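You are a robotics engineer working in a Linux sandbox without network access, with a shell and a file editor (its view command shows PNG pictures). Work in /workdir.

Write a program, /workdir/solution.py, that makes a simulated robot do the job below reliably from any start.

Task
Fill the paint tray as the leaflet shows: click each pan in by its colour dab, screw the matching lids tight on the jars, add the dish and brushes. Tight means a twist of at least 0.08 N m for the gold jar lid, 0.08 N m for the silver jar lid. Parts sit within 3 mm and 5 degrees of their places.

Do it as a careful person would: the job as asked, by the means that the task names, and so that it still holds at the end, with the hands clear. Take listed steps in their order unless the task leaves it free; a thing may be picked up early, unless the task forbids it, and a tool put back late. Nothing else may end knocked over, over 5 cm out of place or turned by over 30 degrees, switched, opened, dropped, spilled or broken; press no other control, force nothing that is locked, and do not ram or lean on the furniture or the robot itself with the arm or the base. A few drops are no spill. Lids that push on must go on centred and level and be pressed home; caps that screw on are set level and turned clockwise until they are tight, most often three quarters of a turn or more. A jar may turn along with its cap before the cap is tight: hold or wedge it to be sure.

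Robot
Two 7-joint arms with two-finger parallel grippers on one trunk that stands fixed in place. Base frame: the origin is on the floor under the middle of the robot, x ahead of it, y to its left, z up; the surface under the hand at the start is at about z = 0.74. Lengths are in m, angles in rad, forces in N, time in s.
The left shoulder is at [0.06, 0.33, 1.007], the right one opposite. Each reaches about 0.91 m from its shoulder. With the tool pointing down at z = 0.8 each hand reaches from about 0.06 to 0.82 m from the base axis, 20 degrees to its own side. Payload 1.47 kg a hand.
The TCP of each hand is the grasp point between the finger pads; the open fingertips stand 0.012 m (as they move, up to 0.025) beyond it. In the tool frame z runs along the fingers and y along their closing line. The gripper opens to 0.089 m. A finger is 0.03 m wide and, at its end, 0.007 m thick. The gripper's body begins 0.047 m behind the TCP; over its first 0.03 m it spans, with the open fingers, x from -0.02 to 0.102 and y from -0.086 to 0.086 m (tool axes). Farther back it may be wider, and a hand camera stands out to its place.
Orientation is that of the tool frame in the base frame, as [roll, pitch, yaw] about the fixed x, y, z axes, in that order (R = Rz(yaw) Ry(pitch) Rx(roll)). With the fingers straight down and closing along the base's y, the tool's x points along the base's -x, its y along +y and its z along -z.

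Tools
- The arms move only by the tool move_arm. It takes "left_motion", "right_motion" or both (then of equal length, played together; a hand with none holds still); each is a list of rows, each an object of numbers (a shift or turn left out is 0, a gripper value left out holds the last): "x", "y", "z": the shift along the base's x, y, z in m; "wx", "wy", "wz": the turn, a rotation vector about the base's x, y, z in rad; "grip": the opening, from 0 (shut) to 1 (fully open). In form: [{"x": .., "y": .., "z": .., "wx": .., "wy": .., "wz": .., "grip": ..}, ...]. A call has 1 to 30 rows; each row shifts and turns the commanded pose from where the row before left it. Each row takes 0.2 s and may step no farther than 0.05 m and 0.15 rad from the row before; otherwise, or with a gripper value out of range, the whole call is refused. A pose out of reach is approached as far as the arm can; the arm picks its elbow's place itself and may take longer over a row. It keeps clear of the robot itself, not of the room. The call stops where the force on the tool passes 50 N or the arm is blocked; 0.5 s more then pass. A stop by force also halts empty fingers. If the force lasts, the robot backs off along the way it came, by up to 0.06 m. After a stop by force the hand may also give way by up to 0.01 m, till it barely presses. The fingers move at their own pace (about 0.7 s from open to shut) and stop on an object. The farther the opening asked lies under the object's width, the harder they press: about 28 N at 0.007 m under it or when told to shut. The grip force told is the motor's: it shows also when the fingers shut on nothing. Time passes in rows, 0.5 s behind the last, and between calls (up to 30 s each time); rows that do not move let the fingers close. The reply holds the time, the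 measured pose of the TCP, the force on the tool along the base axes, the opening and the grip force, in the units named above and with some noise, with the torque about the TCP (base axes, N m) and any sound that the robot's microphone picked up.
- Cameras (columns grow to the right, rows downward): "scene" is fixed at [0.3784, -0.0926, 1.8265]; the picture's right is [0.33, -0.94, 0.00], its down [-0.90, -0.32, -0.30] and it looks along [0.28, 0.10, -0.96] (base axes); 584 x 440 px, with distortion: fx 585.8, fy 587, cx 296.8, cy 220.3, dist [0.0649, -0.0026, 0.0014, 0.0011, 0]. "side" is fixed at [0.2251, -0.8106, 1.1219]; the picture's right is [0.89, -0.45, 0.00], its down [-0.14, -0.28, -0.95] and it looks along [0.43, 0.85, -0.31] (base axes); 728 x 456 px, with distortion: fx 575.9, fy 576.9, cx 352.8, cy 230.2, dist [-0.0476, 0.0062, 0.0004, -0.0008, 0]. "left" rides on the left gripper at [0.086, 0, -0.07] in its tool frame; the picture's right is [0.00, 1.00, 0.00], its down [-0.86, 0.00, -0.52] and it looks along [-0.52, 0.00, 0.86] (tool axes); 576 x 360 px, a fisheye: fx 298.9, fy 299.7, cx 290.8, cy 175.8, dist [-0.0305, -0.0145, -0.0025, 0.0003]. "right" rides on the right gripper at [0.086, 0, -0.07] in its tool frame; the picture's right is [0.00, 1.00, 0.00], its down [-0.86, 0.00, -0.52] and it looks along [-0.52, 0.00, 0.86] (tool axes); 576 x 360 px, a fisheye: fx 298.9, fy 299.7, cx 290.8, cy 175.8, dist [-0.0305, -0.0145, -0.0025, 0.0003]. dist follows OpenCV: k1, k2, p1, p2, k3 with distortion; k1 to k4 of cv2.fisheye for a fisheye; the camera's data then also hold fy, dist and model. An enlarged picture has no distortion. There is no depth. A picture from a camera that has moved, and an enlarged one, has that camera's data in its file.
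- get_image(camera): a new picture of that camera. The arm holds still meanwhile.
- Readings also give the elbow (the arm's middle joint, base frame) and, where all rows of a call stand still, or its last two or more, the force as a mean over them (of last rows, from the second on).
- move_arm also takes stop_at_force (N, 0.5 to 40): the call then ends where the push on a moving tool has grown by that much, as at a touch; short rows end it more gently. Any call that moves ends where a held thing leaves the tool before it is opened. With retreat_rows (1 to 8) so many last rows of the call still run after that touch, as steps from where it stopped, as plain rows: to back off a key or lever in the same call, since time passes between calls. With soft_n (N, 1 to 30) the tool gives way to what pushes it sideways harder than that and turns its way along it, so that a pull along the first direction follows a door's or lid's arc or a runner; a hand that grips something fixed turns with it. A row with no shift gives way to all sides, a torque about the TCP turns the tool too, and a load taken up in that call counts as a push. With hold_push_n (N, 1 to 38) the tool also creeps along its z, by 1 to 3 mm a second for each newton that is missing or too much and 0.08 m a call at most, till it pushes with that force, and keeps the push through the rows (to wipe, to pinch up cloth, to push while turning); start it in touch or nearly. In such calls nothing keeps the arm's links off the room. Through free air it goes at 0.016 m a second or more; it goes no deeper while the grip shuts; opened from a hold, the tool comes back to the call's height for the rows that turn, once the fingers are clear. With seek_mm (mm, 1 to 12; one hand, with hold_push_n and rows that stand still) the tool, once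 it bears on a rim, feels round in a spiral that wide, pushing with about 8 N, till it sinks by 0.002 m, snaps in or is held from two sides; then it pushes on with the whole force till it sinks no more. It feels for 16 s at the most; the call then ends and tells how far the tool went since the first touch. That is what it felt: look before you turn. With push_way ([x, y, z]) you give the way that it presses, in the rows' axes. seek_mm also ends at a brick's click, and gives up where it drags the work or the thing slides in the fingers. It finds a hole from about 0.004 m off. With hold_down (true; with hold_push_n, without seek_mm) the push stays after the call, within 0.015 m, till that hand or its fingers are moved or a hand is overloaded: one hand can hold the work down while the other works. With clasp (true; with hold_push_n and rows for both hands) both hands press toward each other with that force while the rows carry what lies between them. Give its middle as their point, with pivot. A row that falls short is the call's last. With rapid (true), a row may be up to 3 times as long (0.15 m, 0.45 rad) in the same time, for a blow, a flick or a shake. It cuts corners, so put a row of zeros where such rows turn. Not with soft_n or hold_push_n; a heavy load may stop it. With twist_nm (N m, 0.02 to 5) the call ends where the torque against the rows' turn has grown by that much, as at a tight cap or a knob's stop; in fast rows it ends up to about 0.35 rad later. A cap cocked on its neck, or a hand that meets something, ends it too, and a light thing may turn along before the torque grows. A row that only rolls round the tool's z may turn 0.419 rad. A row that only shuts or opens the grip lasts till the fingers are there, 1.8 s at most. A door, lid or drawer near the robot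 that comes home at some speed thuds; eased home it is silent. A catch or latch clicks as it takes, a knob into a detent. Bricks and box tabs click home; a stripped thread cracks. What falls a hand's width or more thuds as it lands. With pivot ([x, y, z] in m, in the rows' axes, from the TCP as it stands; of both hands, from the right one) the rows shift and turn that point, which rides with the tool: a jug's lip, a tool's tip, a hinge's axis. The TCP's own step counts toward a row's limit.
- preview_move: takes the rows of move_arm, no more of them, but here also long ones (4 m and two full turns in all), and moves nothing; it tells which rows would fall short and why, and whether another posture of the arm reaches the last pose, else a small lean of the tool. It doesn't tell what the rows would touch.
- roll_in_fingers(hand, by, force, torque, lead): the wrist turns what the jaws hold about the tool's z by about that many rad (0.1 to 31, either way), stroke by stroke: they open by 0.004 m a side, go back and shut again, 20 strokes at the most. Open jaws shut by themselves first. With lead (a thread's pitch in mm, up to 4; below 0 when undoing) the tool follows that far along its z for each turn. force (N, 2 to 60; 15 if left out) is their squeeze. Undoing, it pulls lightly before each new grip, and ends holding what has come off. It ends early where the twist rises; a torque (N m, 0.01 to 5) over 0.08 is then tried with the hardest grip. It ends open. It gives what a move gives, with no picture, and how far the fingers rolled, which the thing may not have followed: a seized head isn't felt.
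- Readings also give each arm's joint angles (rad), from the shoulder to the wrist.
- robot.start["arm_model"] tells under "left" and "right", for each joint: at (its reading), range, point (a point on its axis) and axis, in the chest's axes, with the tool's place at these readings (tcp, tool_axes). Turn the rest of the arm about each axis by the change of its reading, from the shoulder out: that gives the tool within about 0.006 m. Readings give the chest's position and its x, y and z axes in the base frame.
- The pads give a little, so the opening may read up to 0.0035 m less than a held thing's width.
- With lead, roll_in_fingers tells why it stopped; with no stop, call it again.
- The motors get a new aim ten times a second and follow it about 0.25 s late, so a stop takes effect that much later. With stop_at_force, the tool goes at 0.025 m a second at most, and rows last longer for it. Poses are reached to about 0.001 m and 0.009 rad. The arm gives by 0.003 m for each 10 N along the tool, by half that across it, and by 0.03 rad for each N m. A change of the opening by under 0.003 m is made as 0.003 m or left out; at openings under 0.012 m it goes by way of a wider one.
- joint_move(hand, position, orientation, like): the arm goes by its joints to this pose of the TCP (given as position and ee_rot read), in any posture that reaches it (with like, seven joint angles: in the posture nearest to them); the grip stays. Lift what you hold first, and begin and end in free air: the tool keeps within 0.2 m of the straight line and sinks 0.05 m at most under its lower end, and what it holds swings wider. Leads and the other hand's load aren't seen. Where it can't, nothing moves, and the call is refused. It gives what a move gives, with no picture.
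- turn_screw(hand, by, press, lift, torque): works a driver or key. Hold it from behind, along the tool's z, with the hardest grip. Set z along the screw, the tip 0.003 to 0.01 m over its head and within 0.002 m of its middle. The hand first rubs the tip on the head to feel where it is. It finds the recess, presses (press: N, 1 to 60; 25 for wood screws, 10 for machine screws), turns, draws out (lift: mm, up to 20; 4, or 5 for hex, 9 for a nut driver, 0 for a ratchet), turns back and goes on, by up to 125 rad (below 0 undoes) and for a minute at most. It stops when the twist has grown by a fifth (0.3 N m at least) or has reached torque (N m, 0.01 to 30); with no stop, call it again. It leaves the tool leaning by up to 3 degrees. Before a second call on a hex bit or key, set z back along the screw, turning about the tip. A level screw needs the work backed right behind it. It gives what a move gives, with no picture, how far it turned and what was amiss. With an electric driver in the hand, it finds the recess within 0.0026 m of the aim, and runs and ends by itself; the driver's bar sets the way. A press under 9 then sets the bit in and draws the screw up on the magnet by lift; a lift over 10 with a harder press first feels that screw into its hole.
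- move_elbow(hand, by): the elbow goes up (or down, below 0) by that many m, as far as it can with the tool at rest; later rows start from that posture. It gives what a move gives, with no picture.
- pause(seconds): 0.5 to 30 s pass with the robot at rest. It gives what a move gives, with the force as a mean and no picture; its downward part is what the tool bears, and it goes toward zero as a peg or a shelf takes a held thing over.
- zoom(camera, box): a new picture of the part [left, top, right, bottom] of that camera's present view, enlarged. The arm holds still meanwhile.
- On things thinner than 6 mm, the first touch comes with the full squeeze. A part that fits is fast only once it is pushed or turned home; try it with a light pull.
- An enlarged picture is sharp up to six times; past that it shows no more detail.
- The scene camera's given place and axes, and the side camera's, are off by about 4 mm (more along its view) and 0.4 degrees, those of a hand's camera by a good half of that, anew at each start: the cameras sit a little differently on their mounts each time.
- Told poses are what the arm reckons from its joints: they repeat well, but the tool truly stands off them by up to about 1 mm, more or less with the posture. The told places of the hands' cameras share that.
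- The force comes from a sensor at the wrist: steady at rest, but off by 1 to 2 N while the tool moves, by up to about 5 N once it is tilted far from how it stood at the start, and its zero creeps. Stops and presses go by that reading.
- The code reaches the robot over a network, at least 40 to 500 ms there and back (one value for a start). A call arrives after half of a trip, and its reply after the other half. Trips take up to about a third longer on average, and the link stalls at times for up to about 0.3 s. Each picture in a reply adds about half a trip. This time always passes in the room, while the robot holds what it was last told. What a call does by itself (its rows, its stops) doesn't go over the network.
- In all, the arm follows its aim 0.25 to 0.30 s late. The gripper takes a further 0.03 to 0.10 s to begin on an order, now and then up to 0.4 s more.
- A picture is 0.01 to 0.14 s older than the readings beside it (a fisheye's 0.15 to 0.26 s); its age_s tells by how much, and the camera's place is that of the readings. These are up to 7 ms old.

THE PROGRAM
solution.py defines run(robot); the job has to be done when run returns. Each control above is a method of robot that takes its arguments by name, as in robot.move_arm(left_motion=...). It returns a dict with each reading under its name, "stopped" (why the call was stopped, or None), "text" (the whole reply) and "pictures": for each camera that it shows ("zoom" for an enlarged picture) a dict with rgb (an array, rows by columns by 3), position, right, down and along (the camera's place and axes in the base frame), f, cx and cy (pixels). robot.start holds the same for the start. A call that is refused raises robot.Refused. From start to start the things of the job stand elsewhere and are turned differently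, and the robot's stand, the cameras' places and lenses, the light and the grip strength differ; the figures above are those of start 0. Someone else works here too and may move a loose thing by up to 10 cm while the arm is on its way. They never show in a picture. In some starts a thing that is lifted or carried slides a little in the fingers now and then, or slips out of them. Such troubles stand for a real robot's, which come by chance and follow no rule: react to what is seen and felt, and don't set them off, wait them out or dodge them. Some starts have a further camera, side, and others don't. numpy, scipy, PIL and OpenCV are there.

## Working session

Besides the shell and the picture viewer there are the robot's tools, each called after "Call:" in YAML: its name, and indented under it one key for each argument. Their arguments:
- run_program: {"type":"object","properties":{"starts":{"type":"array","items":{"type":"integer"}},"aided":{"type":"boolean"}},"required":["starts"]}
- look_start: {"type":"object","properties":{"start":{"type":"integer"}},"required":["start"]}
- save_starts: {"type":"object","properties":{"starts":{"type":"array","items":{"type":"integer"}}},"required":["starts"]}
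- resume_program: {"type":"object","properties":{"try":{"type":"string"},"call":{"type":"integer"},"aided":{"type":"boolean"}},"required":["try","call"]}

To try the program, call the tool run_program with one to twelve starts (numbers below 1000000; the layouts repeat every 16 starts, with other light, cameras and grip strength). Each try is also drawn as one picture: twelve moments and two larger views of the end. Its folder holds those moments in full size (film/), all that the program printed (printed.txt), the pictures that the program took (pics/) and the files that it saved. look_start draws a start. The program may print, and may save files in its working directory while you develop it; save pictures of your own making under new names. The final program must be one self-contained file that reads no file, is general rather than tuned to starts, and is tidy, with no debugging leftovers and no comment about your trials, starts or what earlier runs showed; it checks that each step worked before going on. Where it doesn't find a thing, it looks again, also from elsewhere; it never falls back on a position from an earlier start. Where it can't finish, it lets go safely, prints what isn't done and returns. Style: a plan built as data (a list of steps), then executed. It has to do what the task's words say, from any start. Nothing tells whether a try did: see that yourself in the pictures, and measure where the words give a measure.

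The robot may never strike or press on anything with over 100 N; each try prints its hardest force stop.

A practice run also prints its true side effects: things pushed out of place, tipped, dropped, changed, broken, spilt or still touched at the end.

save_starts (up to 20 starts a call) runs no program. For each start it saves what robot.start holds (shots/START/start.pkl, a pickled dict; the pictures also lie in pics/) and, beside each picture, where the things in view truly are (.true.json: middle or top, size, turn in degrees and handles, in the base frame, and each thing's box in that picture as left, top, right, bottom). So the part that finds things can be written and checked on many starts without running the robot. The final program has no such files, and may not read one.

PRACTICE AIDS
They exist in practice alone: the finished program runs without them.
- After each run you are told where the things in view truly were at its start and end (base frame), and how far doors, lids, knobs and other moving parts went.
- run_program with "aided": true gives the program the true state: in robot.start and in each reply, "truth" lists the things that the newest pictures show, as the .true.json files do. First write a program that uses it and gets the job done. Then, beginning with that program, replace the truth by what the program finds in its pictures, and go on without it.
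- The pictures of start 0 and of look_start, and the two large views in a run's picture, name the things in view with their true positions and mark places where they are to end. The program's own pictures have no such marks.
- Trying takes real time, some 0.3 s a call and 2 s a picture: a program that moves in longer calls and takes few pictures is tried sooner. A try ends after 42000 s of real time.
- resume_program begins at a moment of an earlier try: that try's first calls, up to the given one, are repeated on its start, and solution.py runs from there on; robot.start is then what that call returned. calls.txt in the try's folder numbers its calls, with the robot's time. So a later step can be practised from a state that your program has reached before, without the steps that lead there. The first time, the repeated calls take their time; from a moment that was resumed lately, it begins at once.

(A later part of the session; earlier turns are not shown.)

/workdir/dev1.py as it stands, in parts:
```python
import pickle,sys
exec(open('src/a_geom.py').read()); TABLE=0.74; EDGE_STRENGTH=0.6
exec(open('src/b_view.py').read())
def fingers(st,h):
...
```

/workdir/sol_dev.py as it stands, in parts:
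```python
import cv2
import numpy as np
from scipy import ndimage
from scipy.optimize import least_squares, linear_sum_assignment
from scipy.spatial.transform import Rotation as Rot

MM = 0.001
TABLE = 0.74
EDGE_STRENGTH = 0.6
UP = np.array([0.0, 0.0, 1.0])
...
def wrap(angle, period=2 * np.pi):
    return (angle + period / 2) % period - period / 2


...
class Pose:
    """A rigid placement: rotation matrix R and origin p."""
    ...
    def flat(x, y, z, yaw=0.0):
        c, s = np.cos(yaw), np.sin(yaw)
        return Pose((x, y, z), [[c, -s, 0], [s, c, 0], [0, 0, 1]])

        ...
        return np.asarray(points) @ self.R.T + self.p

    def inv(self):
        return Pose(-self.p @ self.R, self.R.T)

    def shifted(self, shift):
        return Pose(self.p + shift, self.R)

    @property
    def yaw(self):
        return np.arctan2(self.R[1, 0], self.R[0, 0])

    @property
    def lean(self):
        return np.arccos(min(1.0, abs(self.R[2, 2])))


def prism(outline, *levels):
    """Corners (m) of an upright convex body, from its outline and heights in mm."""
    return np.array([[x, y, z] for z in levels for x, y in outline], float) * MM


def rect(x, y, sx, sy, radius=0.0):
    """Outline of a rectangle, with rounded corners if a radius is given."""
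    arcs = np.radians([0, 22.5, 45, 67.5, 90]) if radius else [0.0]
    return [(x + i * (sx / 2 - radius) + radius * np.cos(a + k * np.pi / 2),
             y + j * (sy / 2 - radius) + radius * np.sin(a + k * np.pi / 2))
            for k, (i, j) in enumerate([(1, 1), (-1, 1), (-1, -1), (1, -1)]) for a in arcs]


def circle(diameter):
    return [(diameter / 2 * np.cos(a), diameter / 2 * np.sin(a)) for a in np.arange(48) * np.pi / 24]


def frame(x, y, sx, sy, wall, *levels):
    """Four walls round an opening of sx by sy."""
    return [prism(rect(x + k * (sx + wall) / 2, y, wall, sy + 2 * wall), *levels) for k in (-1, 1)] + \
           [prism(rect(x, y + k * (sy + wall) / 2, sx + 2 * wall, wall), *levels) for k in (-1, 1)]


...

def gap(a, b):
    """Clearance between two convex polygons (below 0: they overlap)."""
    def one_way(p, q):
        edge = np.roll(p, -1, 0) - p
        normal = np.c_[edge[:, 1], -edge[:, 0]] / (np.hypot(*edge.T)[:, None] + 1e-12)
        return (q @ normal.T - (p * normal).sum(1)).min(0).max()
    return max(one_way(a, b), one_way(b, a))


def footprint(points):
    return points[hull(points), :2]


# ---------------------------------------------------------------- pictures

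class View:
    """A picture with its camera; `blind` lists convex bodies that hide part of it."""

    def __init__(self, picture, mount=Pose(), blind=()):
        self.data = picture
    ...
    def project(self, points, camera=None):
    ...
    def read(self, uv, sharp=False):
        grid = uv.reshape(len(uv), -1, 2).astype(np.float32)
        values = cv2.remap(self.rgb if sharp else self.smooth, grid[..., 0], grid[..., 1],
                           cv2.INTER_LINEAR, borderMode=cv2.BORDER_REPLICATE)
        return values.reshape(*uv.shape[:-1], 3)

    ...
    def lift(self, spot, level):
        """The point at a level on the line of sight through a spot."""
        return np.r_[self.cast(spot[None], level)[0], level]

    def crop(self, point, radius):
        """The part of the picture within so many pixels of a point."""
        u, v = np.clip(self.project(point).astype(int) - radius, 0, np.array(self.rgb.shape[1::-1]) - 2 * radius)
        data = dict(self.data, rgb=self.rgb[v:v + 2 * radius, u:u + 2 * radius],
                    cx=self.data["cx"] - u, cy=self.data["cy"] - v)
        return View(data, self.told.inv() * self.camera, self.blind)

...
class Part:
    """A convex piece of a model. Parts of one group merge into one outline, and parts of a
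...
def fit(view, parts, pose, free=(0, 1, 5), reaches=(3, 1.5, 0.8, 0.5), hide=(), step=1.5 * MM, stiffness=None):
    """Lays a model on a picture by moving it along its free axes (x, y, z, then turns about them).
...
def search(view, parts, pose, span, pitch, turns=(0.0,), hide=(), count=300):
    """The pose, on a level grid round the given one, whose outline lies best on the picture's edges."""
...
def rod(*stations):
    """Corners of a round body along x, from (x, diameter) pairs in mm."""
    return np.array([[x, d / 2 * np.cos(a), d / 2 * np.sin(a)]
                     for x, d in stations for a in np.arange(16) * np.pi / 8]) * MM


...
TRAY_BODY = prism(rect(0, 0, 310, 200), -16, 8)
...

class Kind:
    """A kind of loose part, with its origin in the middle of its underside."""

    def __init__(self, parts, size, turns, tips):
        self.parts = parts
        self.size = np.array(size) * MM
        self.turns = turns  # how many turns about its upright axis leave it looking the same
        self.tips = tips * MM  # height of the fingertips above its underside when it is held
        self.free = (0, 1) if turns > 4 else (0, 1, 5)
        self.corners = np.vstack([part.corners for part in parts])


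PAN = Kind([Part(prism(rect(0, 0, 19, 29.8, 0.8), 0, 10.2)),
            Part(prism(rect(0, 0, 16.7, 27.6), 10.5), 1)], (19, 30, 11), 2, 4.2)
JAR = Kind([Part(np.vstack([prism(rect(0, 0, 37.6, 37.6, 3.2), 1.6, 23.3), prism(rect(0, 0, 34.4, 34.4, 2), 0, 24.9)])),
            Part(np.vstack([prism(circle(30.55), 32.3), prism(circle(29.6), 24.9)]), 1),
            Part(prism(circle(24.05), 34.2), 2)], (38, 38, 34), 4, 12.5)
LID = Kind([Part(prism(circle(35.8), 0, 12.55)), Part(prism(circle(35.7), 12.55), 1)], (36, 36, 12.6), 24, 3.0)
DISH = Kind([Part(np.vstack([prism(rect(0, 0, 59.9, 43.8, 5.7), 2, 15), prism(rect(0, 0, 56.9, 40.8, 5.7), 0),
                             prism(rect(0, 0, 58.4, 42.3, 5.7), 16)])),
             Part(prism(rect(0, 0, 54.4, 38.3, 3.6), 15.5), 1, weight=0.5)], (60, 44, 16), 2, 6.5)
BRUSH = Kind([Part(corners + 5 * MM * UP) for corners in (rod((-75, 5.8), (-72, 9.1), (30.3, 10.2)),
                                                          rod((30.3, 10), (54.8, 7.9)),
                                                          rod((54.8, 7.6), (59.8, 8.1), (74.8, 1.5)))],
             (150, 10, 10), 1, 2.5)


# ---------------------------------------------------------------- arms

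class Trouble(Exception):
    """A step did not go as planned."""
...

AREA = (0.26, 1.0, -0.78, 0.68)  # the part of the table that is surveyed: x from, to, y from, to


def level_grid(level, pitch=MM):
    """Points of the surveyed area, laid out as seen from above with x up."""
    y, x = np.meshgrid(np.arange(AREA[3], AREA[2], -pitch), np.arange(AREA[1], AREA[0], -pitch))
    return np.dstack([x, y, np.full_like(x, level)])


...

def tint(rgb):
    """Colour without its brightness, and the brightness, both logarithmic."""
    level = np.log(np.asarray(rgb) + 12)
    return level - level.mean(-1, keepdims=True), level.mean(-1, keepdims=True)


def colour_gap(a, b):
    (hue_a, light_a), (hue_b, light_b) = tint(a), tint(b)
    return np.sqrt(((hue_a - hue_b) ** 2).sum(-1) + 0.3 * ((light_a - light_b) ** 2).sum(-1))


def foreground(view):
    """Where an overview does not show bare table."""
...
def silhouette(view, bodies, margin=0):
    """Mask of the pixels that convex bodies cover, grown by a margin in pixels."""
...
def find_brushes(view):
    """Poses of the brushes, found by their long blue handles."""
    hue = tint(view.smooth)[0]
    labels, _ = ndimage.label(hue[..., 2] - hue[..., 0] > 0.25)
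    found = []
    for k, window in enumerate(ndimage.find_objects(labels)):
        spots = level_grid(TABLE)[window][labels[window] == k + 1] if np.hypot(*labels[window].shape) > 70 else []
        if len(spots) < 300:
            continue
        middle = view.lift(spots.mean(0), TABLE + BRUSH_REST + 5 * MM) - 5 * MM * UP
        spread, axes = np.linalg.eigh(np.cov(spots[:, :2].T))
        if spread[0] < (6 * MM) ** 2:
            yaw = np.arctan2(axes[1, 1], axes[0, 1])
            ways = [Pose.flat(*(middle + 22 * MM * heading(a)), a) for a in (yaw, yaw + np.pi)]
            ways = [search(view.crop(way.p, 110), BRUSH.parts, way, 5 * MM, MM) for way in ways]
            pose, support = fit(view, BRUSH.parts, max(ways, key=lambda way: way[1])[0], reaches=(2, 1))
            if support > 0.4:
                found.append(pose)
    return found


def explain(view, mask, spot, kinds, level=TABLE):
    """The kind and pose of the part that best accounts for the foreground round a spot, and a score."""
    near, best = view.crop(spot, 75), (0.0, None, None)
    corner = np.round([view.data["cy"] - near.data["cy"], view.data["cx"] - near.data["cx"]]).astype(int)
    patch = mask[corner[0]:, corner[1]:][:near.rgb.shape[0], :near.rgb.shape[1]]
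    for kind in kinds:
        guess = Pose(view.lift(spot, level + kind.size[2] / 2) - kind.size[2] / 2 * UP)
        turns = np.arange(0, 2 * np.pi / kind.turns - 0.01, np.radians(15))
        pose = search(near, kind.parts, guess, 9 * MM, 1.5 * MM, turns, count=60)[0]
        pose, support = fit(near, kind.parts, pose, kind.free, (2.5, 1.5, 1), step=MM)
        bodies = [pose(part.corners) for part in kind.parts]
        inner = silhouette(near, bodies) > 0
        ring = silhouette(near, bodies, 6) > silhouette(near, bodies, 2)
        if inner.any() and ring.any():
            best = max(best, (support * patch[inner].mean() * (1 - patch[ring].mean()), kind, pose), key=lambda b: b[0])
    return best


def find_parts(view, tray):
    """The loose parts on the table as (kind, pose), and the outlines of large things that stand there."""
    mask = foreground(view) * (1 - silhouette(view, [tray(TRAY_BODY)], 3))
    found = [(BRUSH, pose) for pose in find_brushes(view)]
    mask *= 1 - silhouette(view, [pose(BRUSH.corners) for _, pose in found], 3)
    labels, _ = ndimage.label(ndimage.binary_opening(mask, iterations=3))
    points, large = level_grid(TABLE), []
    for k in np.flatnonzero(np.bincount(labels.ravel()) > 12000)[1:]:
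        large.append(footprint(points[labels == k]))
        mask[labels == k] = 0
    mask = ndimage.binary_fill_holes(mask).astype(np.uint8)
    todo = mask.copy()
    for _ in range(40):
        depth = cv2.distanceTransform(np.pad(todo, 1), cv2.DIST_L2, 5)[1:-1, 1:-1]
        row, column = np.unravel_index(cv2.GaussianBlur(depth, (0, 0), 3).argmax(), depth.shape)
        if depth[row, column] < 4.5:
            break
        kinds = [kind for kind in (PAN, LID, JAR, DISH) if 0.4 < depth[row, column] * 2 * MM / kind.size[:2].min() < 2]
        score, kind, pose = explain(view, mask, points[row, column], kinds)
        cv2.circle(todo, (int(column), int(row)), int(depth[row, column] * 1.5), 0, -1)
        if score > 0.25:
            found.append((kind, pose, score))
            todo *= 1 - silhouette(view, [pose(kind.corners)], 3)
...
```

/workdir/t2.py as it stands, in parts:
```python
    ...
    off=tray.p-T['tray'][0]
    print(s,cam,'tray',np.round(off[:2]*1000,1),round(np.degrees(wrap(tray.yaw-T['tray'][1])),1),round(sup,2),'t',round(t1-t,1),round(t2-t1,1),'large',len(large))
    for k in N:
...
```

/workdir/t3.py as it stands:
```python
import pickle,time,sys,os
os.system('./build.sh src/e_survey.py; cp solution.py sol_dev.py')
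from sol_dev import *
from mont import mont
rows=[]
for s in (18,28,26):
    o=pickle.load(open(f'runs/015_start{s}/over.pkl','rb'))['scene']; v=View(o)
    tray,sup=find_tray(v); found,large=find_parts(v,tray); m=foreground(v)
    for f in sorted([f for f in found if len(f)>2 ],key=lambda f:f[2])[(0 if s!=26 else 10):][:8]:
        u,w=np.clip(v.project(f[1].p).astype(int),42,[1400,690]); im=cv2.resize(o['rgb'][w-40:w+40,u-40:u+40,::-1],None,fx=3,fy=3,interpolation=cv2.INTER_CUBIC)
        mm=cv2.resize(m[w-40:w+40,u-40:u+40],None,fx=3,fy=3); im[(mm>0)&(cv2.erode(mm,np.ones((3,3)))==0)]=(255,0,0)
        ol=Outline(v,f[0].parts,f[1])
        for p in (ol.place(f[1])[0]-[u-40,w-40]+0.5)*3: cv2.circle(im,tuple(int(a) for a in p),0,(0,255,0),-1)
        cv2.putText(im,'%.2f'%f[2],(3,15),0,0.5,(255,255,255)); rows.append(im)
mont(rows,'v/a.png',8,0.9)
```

```bash
cd /workdir && python - <<'E'
import re
s=open('src/a_geom.py').read()
s=s.replace("import cv2\nimport numpy as np\n","from collections import namedtuple\n\nimport cv2\nimport numpy as np\n").replace("from scipy.spatial.transform","from scipy.spatial import ConvexHull\nfrom scipy.spatial.transform")
s=s.replace("MM = 0.001\n","MM = 0.001\nTABLE = 0.74\n")
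s=s.replace('''    @property
    def yaw(self):''','''    def at_level(self, z):
        return Pose((*self.p[:2], z), self.R)

    @property
    def yaw(self):''')
a=s.index("def gap(a, b):"); b=s.index("def footprint")
s=s[:a]+s[b:]
s+='''class Solid:
    """A convex body that a hand has to keep clear of."""

    def __init__(self, corners):
        self.corners = corners
        self.planes = np.unique(ConvexHull(corners).equations.round(6), axis=0)

    def clearance(self, points):
        """How far the nearest of some points is from the body (below 0: inside it)."""
        return (points @ self.planes[:, :3].T + self.planes[:, 3]).max(1).min()


'''
open('src/a_geom.py','w').write(s)
s=open('src/b_view.py').read()
s=s.replace("pictures\n\nclass View","pictures\n\nEDGE_STRENGTH = 0.6\n\n\nclass View")
open('src/b_view.py','w').write(s)

s=open('src/c_models.py').read()
a=s.index("class Kind:")
s=s[:a]+'''class Kind:
    """A kind of loose part, with its origin in the middle of its underside. Sizes are in mm."""

    def __init__(self, parts, size, turns, tips, face):
        self.parts = parts
        self.size = np.array(size) * MM
        self.turns = turns  # how many turns about its upright axis leave it looking the same
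        self.tips = tips * MM  # height of the fingertips above its underside when it is held
        self.face = prism([(x, y) for x in (-5, -2, 2, 5) for y in (-8, -4, 0, 4, 8)], face)  # where its colour shows
        self.free = (0, 1) if turns > 4 else (0, 1, 5)
        self.corners = np.vstack([part.corners for part in parts])
        self.solid = Solid(self.corners)


PAN = Kind([Part(prism(rect(0, 0, 19, 29.8, 0.8), 0, 10.2)),
            Part(prism(rect(0, 0, 16.7, 27.6), 10.5), 1)], (19, 30, 11), 2, 4.2, 10.5)
JAR = Kind([Part(np.vstack([prism(rect(0, 0, 37.6, 37.6, 3.2), 1.6, 23.3), prism(rect(0, 0, 34.4, 34.4, 2), 0, 24.9)])),
            Part(np.vstack([prism(circle(30.55), 32.3), prism(circle(29.6), 24.9)]), 1),
            Part(prism(circle(24.05), 34.2), 2)], (38, 38, 34), 4, 12.5, 34.2)
LID = Kind([Part(prism(circle(35.8), 0, 12.55)), Part(prism(circle(35.7), 12.55), 1)], (36, 36, 12.6), 12, 3.0, 12.55)
DISH = Kind([Part(np.vstack([prism(rect(0, 0, 59.9, 43.8, 5.7), 2, 15), prism(rect(0, 0, 56.9, 40.8, 5.7), 0),
                             prism(rect(0, 0, 58.4, 42.3, 5.7), 16)])),
             Part(prism(rect(0, 0, 54.4, 38.3, 3.6), 15.5), 1, weight=0.5)], (60, 44, 16), 2, 6.5, 3)
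BRUSH = Kind([Part(corners + 5 * MM * UP) for corners in (rod((-75, 5.8), (-72, 9.1), (30.3, 10.2)),
                                                          rod((30.3, 10), (54.8, 7.9)),
                                                          rod((54.8, 7.6), (59.8, 8.1), (74.8, 1.5)))],
             (150, 10, 10), 1, 2.5, 10)


'''
open('src/c_models.py','w').write(s)
E
cat > src/d_arm.py <<'E'
# ---------------------------------------------------------------- the arms

class Trouble(Exception):
    """A step did not go as planned."""


FLIP = np.diag([1.0, -1.0, -1.0])
TIP = 24.8 * MM  # from the TCP to the fingertips, with the jaws half open or less
JAWS = 88.8 * MM
REACH = 0.638  # from shoulder to wrist, a little short of the stretched arm
WRIST_BACK, WRIST_ASIDE = 0.247, 0.076
ROLL_LIMIT = 2.45


def tool_pose(tips, yaw, lean=(0, 0, 0)):
    """The TCP pose with the fingertips at a point, the camera toward yaw, leant by a rotation vector."""
    R = Rot.from_rotvec(lean).as_matrix() @ Pose.flat(0, 0, 0, yaw).R @ FLIP
    return Pose(np.asarray(tips) - TIP * R[:, 2], R)


def yaw_and_lean(R):
    axis = np.cross(-UP, R[:, 2])
    lean = axis / (np.linalg.norm(axis) + 1e-12) * np.arctan2(np.linalg.norm(axis), -R[2, 2])
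    return Pose(R=Rot.from_rotvec(-lean).as_matrix() @ R).yaw, lean


def finger_bodies(width):
    """The two fingers in the tool's frame."""
    inner = width / MM / 2
    tip = TIP / MM - 12.5 * max(0.0, (inner - 15) / 29.4) ** 2
    return [np.vstack([prism(rect(0, k * (inner + 3.5), 30, 7), tip), prism(rect(0, k * (inner + 9), 32, 18), tip - 42)])
            for k in (-1, 1)]


def hand_points(width):
    """Points over the fingers and the gripper's body, in the tool's frame."""
    inner = width / MM / 2
    fingers = [(x, k * (inner + share * (7 + back / 4)), TIP / MM - back) for x in range(-15, 16, 5)
               for k in (-1, 1) for share in (0, 1) for back in (0, 6, 13, 22, 32, 45)]
    body = [(x, y, z) for x in (-20, 40, 102) for y in range(-86, 87, 43) for z in (-47, -77)]
    return np.array(fingers + body + [(118, y, -65) for y in (-25, 25)]) * MM


class Arm:
    """One arm: keeps the commanded pose, moves along straight lines, and takes pictures."""

    def __init__(self, link, side):
        self.link, self.side = link, side
        start = link.robot.start
        model = start["arm_model"][side]
        self.shoulder = np.array(start["chest position"]) + model["point"][0]
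        self.roll_sign = np.sign(model["axis"][6][2])
        self.lens = View(start["pictures"][side] if side in start["pictures"] else link.picture(side))
        self.eye = self.pose.inv() * self.lens.told
        self.mount = None  # how the camera truly sits against its told place
        self.resume()

    def reading(self, name):
        return self.link.reply[f"{self.side}_{name}"]

    @property
    def pose(self):
        return Pose(self.reading("position"), Rot.from_euler("xyz", self.reading("ee_rot")).as_matrix())

    @property
    def width(self):
        return self.reading("gripper_width")

    def bearing(self, point):
        return np.arctan2(*(point - self.shoulder)[1::-1])

    def roll_at(self, pose):
        """The hand's turn from the posture in which its camera faces away from the shoulder."""
        return wrap(yaw_and_lean(pose.R)[0] - self.bearing(pose.p))

    def reaches(self, pose, spare=0.0):
        span = pose(-WRIST_BACK * UP) - self.shoulder
        along = span @ pose.R[:, 2]
        stretch = np.hypot(along, np.sqrt(span @ span - along ** 2) - WRIST_ASIDE)
        return stretch < REACH - spare and np.hypot(*span[:2]) > 0.22 and abs(self.roll_at(pose)) < ROLL_LIMIT

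    def resume(self):
        """Takes the measured pose for the commanded one."""
        self.aim = self.pose
        joint = self.roll_sign * self.reading("joint angles")[6]
        self.roll = joint + wrap(self.roll_at(self.aim) - joint)

    def rows_to(self, goal, speed):
        """Rows along a straight line, turning the way that keeps the wrist off its stop."""
        start, first = self.aim, self.roll
        last = self.roll_at(goal)
        if abs(wrap(last - first)) < 0.2:
            last = first + wrap(last - first)
        lean0, lean1 = yaw_and_lean(start.R)[1], yaw_and_lean(goal.R)[1]
        count = int(max(np.linalg.norm(goal.p - start.p) / (0.2 * speed), abs(last - first) / 0.14)) + 1
        while True:
            rows, before = [], start
            for t in np.arange(1, count + 1) / count:
                p = start.p + (goal.p - start.p) * t
                R = tool_pose(p, self.bearing(p) + first + (last - first) * t, lean0 + (lean1 - lean0) * t).R
                rows.append(np.r_[p - before.p, Rot.from_matrix(R @ before.R.T).as_rotvec()])
                before = Pose(p, R)
            if np.linalg.norm(np.array(rows)[:, 3:], axis=1).max() < 0.148:
                break
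            count += 1
        self.aim, self.roll = goal, last
        return [dict(zip(("x", "y", "z", "wx", "wy", "wz"), map(float, row))) for row in rows]

    def send(self, rows, **options):
        """Plays rows; returns why they were stopped, if they were."""
        for k in range(0, len(rows), 30):
            stopped = self.link.call("move_arm", **{f"{self.side}_motion": rows[k:k + 30]}, **options)["stopped"]
            if stopped:
                return stopped
        return None

    def move(self, *goals, opening=None, speed=0.2):
        """Goes through poses in free air."""
        rows = [row for goal in goals for row in self.rows_to(goal, speed)]
        if opening is not None:
            rows[0]["grip"] = min(1.0, opening / JAWS)
        stopped = self.send(rows + [{"x": 0.0}])
        miss = self.pose.p - self.aim.p
        turn = Rot.from_matrix(self.pose.R @ self.aim.R.T).as_rotvec()
        if stopped or np.linalg.norm(miss) > 6 * MM or np.linalg.norm(turn) > 0.05:
            self.resume()
            raise Trouble(f"the {self.side} hand did not arrive ({stopped or 'it fell short'})")
        self.aim = Pose(self.aim.p + 0.25 * miss, Rot.from_rotvec(0.25 * turn).as_matrix() @ self.aim.R)

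    def travel(self, goal, level, opening=None):
        """Goes up until the fingertips are at a level, and then over to above a pose."""
        level += TIP
        self.move(self.aim.at_level(max(level, self.aim.p[2])), goal.at_level(max(level, goal.p[2])), opening=opening)

    def rise(self, height):
        """Goes straight up from where the hand is, also out of a push."""
        stopped = self.send(self.rows_to(self.aim.shifted(height * UP), 0.1) + [{"x": 0.0}])
        self.resume()
        if stopped:
            raise Trouble(f"the {self.side} hand was stopped on its way up ({stopped})")

    def feel(self, goal, force, speed=0.02):
        """Goes toward a pose until the tool pushes with a force; tells whether it did."""
        way = goal.p - self.aim.p
        stopped = self.send(self.rows_to(goal, speed), stop_at_force=force)
        if stopped:
            way /= np.linalg.norm(way)
            self.aim = self.aim.shifted(way * (way @ (self.pose.p - self.aim.p)))
        return bool(stopped)

    def jaws(self, opening):
        self.send([{"grip": float(np.clip(opening / JAWS, 0, 1))}])
        return self.width

    def look(self, at, spread=0.42):
        """An enlarged picture that reaches `spread` rad to each side of a point."""
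        height, width = self.lens.rgb.shape[:2]
        half = min(int(spread * self.lens.data["f"]), height // 2 - 1)
        u, v = np.clip(self.lens.project(at, self.pose * self.eye), half, [width - half, height - half]).astype(int)
        picture = self.link.picture(self.side, [int(u - half), int(v - half), int(u + half), int(v + half)])
        return View(picture, self.mount or Pose(), [self.pose(body) for body in finger_bodies(self.width)])


class Link:
    """The robot, with its latest readings."""

    def __init__(self, robot):
        self.robot, self.reply = robot, robot.start

    def ask(self, name, **arguments):
        try:
            return getattr(self.robot, name)(**arguments)
        except self.robot.Refused as refusal:
            raise Trouble(f"{name} was refused: {refusal}") from None

    def call(self, name, **arguments):
        self.reply = self.ask(name, **arguments)
        return self.reply

    def picture(self, camera, box=None):
        if box is None:
            return self.ask("get_image", camera=camera)["pictures"][camera]
        return self.ask("zoom", camera=camera, box=box)["pictures"]["zoom"]


E
python - <<'E'
s=open('/workdir/src/e_survey.py').read()
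s=s.replace('''def tint(rgb):
    """Colour without its brightness, and the brightness, both logarithmic."""
    level = np.log(np.asarray(rgb) + 12)''','''def tint(rgb, base=12):
    """Colour without its brightness, and the brightness, both logarithmic."""
    level = np.log(np.asarray(rgb) + base)''').replace("= tint(a), tint(b)","= tint(a, 45), tint(b, 45)")
a=s.index("def explain(")
s=s[:a]+'''def explain(view, mask, spot, kinds, level=TABLE):
    """The part that best accounts for the foreground round a spot."""
    near, best = view.crop(spot, 75), Sighting(None, None, 0.0)
    corner = np.round([view.data["cy"] - near.data["cy"], view.data["cx"] - near.data["cx"]]).astype(int)
    patch = mask[corner[0]:, corner[1]:][:near.rgb.shape[0], :near.rgb.shape[1]]
    for kind in kinds:
        guess = Pose(view.lift(spot, level + kind.size[2] / 2) - kind.size[2] / 2 * UP)
        turns = np.arange(0, 2 * np.pi / kind.turns - 0.01, np.radians(12)) if 5 in kind.free else [0.0]
        pose = search(near, kind.parts, guess, 9 * MM, 1.5 * MM, turns, count=60)[0]
        pose = fit(near, kind.parts, pose, kind.free, (2, 1), step=MM)[0]
        edges = search(near, kind.parts, pose, 0, MM)[1]
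        bodies = [pose(part.corners) for part in kind.parts]
        inner = silhouette(near, bodies) > 0
        ring = silhouette(near, bodies, 6) > silhouette(near, bodies, 2)
        if inner.any() and ring.any():
            score = min(1.0, edges / 0.6) * patch[inner].mean() * (1 - patch[ring].mean())
            best = max(best, Sighting(kind, pose, score), key=lambda sighting: sighting.score)
    return best


def find_leaflet(outline):
    """The leaflet's body, from its outline in an overview: it leans back from its lower edge."""
    ring = cv2.approxPolyDP((outline / MM).astype(np.float32), 5, True)[:, 0] * MM
    k = (np.roll(ring, -1, 0) - ring)[:, 1].argmin()
    left, right = ring[k], ring[(k + 1) % len(ring)]
    foot = Pose.flat(*(left + right) / 2, TABLE, np.arctan2(*(right - left)[::-1]) + np.pi / 2)
    half = np.linalg.norm(right - left) / 2 + 0.01
    return foot([(x, y, z) for x, z in ((0, 0), (0.15, 0.28), (0.3, 0)) for y in (-half, half)])


def find_parts(view, tray):
    """Sightings of the loose parts on the table, and the bodies of the leaflet and the brush rest."""
    points, fixtures = level_grid(TABLE), {}
    mask = foreground(view) * (1 - silhouette(view, [tray(TRAY_BODY)], 3))
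    brushes = find_brushes(view)
    if len(brushes) == 2 and np.linalg.norm(brushes[0].p - brushes[1].p) < 0.06:
        fixtures["rest"] = np.vstack([pose(prism(rect(0, 0, 130, 26), -11, 9)) for pose in brushes])
    mask *= 1 - silhouette(view, [pose(BRUSH.corners) for pose in brushes] + list(fixtures.values()), 3)
    labels, _ = ndimage.label(mask)
    for k in np.flatnonzero(np.bincount(labels.ravel()) > 9000)[1:]:
        outline = footprint(points[labels == k])
        if outline[:, 0].min() > tray.p[0] - 0.05 and 0.3 < np.ptp(outline[:, 1]) < 0.7:
            fixtures["leaflet"] = find_leaflet(outline)
            mask *= 1 - silhouette(view, [np.c_[outline, np.full(len(outline), TABLE)]], 3)
        mask[labels == k] = 0
    mask = ndimage.binary_fill_holes(mask).astype(np.uint8)
    found = [Sighting(BRUSH, pose, 1.0) for pose in brushes]
    todo = mask * (ndimage.minimum_filter(view.rgb.max(2), 31, mode="constant") > 0)
    for _ in range(40):
        depth = cv2.distanceTransform(todo, cv2.DIST_L2, 5)
        row, column = np.unravel_index(cv2.GaussianBlur(depth, (0, 0), 3).argmax(), depth.shape)
        width = depth[row, column] * 2 * MM
        if width < 9 * MM:
            break
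        kinds = [kind for kind in (PAN, LID, JAR, DISH) if 0.4 < width / kind.size[:2].min() < 2]
        sighting = explain(view, mask, points[row, column], kinds)
        cv2.circle(todo, (int(column), int(row)), int(0.75 * width / MM), 0, -1)
        if sighting.score > 0.4:
            found.append(sighting)
            todo *= 1 - silhouette(view, [sighting.pose(sighting.kind.corners)], 3)
    return found, fixtures


'''
s=s.replace('''y from, to

''','''y from, to
Sighting = namedtuple("Sighting", "kind pose score")

''',1)
s=s.replace('''    found = []
    for k, window in enumerate(ndimage.find_objects(labels)):
        spots = level_grid(TABLE)[window][labels[window] == k + 1] if np.hypot(*labels[window].shape) > 70 else []
        if len(spots) < 300:
            continue''','''    points, found = level_grid(TABLE), []
    for k, window in enumerate(ndimage.find_objects(labels)):
        spots = points[window][labels[window] == k + 1]
        if len(spots) < 300 or np.hypot(*labels[window].shape) < 70:
            continue''')
open('/workdir/src/e_survey.py','w').write(s)
E
cat > build.sh <<'E'
#!/bin/bash
# usage: build.sh extra files...
cd /workdir; cat src/a_geom.py src/b_view.py src/c_models.py src/d_arm.py src/e_survey.py $(ls src/f_*.py src/g_*.py 2>/dev/null) "$@" > solution.py; cp solution.py sol_dev.py
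E
sed -i "s#./build.sh src/e_survey.py; cp solution.py sol_dev.py#./build.sh#" t2.py t3.py; sed -i "s/len(large))/list(large))/" t2.py; python t2.py scene
```

```text
17 scene tray [8.5 4.4] -0.5 0.92 t 0.6 2.4 large ['rest', 'leaflet']
    pan 0.99/1 0.95/57 0.96/2 0.97/1 0.91/0 0.97/1 0.94/1 0.97/1 0.96/2 0.84/1 0.96/56 0.94/2
    jar 0.99/0 0.93/1
    lid 0.98/88 0.97/85
    dish 0.97/0 0.54/356
    brush 1.00/1 1.00/1
    match [0.02 0.24 0.12 0.06 0.01 0.03 0.02 0.02 0.06 0.04 0.02 0.02] 
    next  [0.21 0.6  0.35 0.41 0.3  0.44 0.46 0.47 0.45 0.4  0.23 0.34]
18 scene tray [-5.4 -3.2] 0.1 0.91 t 0.6 2.1 large ['rest', 'leaflet']
    pan 0.99/2 0.96/3 0.83/2 0.94/2 0.97/62 0.94/2 0.88/1 0.96/1 0.95/2 0.95/102 0.93/2 0.82/1
    jar 0.99/1 0.81/0
    lid 0.96/124 0.94/103
    dish 0.94/0
    brush 1.00/1 1.00/1
    match [0.01 0.17 0.09 0.11 0.   0.08 0.06 0.08 0.05 0.04 0.05 0.03] 
    next  [0.22 0.53 0.35 0.43 0.3  0.44 0.46 0.48 0.43 0.37 0.28 0.36]
19 scene tray [11.2 -2.2] -0.5 0.86 t 0.6 2.1 large ['rest', 'leaflet']
    pan 0.98/0 0.96/1 0.98/71 0.96/1 0.96/1 0.96/2 0.98/1 0.95/2 0.97/97 0.94/2 0.80/2 0.78/1
    jar 0.97/1 0.81/1
    lid 0.96/56 0.96/86
    dish 0.97/1
    brush 1.00/1 1.00/1
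    match [0.01 0.02 0.09 0.08 0.02 0.07 0.02 0.02 0.03 0.03 0.02 0.04] 
    next  [0.25 0.43 0.35 0.38 0.3  0.42 0.42 0.44 0.42 0.37 0.27 0.37]
22 scene tray [-14.6  -2.5] -0.7 0.88 t 0.6 2.2 large ['rest', 'leaflet']
    pan 0.96/3 0.93/3 0.98/3 0.98/3 0.93/87 0.96/1 0.95/3 0.92/80 0.97/1 0.91/2 0.93/2 0.76/1
    jar 0.98/1 0.88/2
    lid 0.93/81 0.93/154
    dish 0.97/3
    brush 1.00/2 1.00/2
    match [0.03 0.08 0.03 0.04 0.01 0.09 0.01 0.04 0.04 0.05 0.02 0.08] 
    next  [0.25 0.33 0.28 0.33 0.28 0.33 0.34 0.39 0.34 0.28 0.21 0.29]
26 scene tray [1.7 1.5] 0.2 0.89 t 0.6 2.3 large ['rest', 'leaflet']
    pan 0.95/2 0.92/67 0.96/0 0.96/2 0.98/1 0.95/1 0.92/1 0.98/1 0.96/63 0.98/0 0.84/2 0.81/1
    jar 1.00/1 0.89/2
    lid 0.97/114 0.97/61
    dish 0.99/1
    brush 1.00/2 1.00/2
    match [0.01 0.06 0.08 0.09 0.01 0.06 0.01 0.   0.03 0.01 0.02 0.06] 
    next  [0.25 0.44 0.34 0.42 0.3  0.42 0.42 0.46 0.42 0.36 0.25 0.37]
28 scene tray [-4.3  8.4] 0.5 0.85 t 0.6 2.9 large ['rest', 'leaflet']
    pan 0.92/3 0.94/2 0.92/4 0.91/63 0.92/79 0.86/1 0.95/3 0.93/2 0.91/2 0.96/4 0.82/2 0.81/4
    jar 0.95/3 0.88/2
    lid 0.95/82 0.88/111
    dish 0.85/6
    brush 1.00/3 1.00/2
    match [0.02 0.38 0.15 0.11 0.04 0.05 0.08 0.11 0.06 0.07 0.01 0.04] 
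    next  [0.25 0.66 0.31 0.43 0.31 0.43 0.47 0.52 0.46 0.39 0.25 0.34]
```

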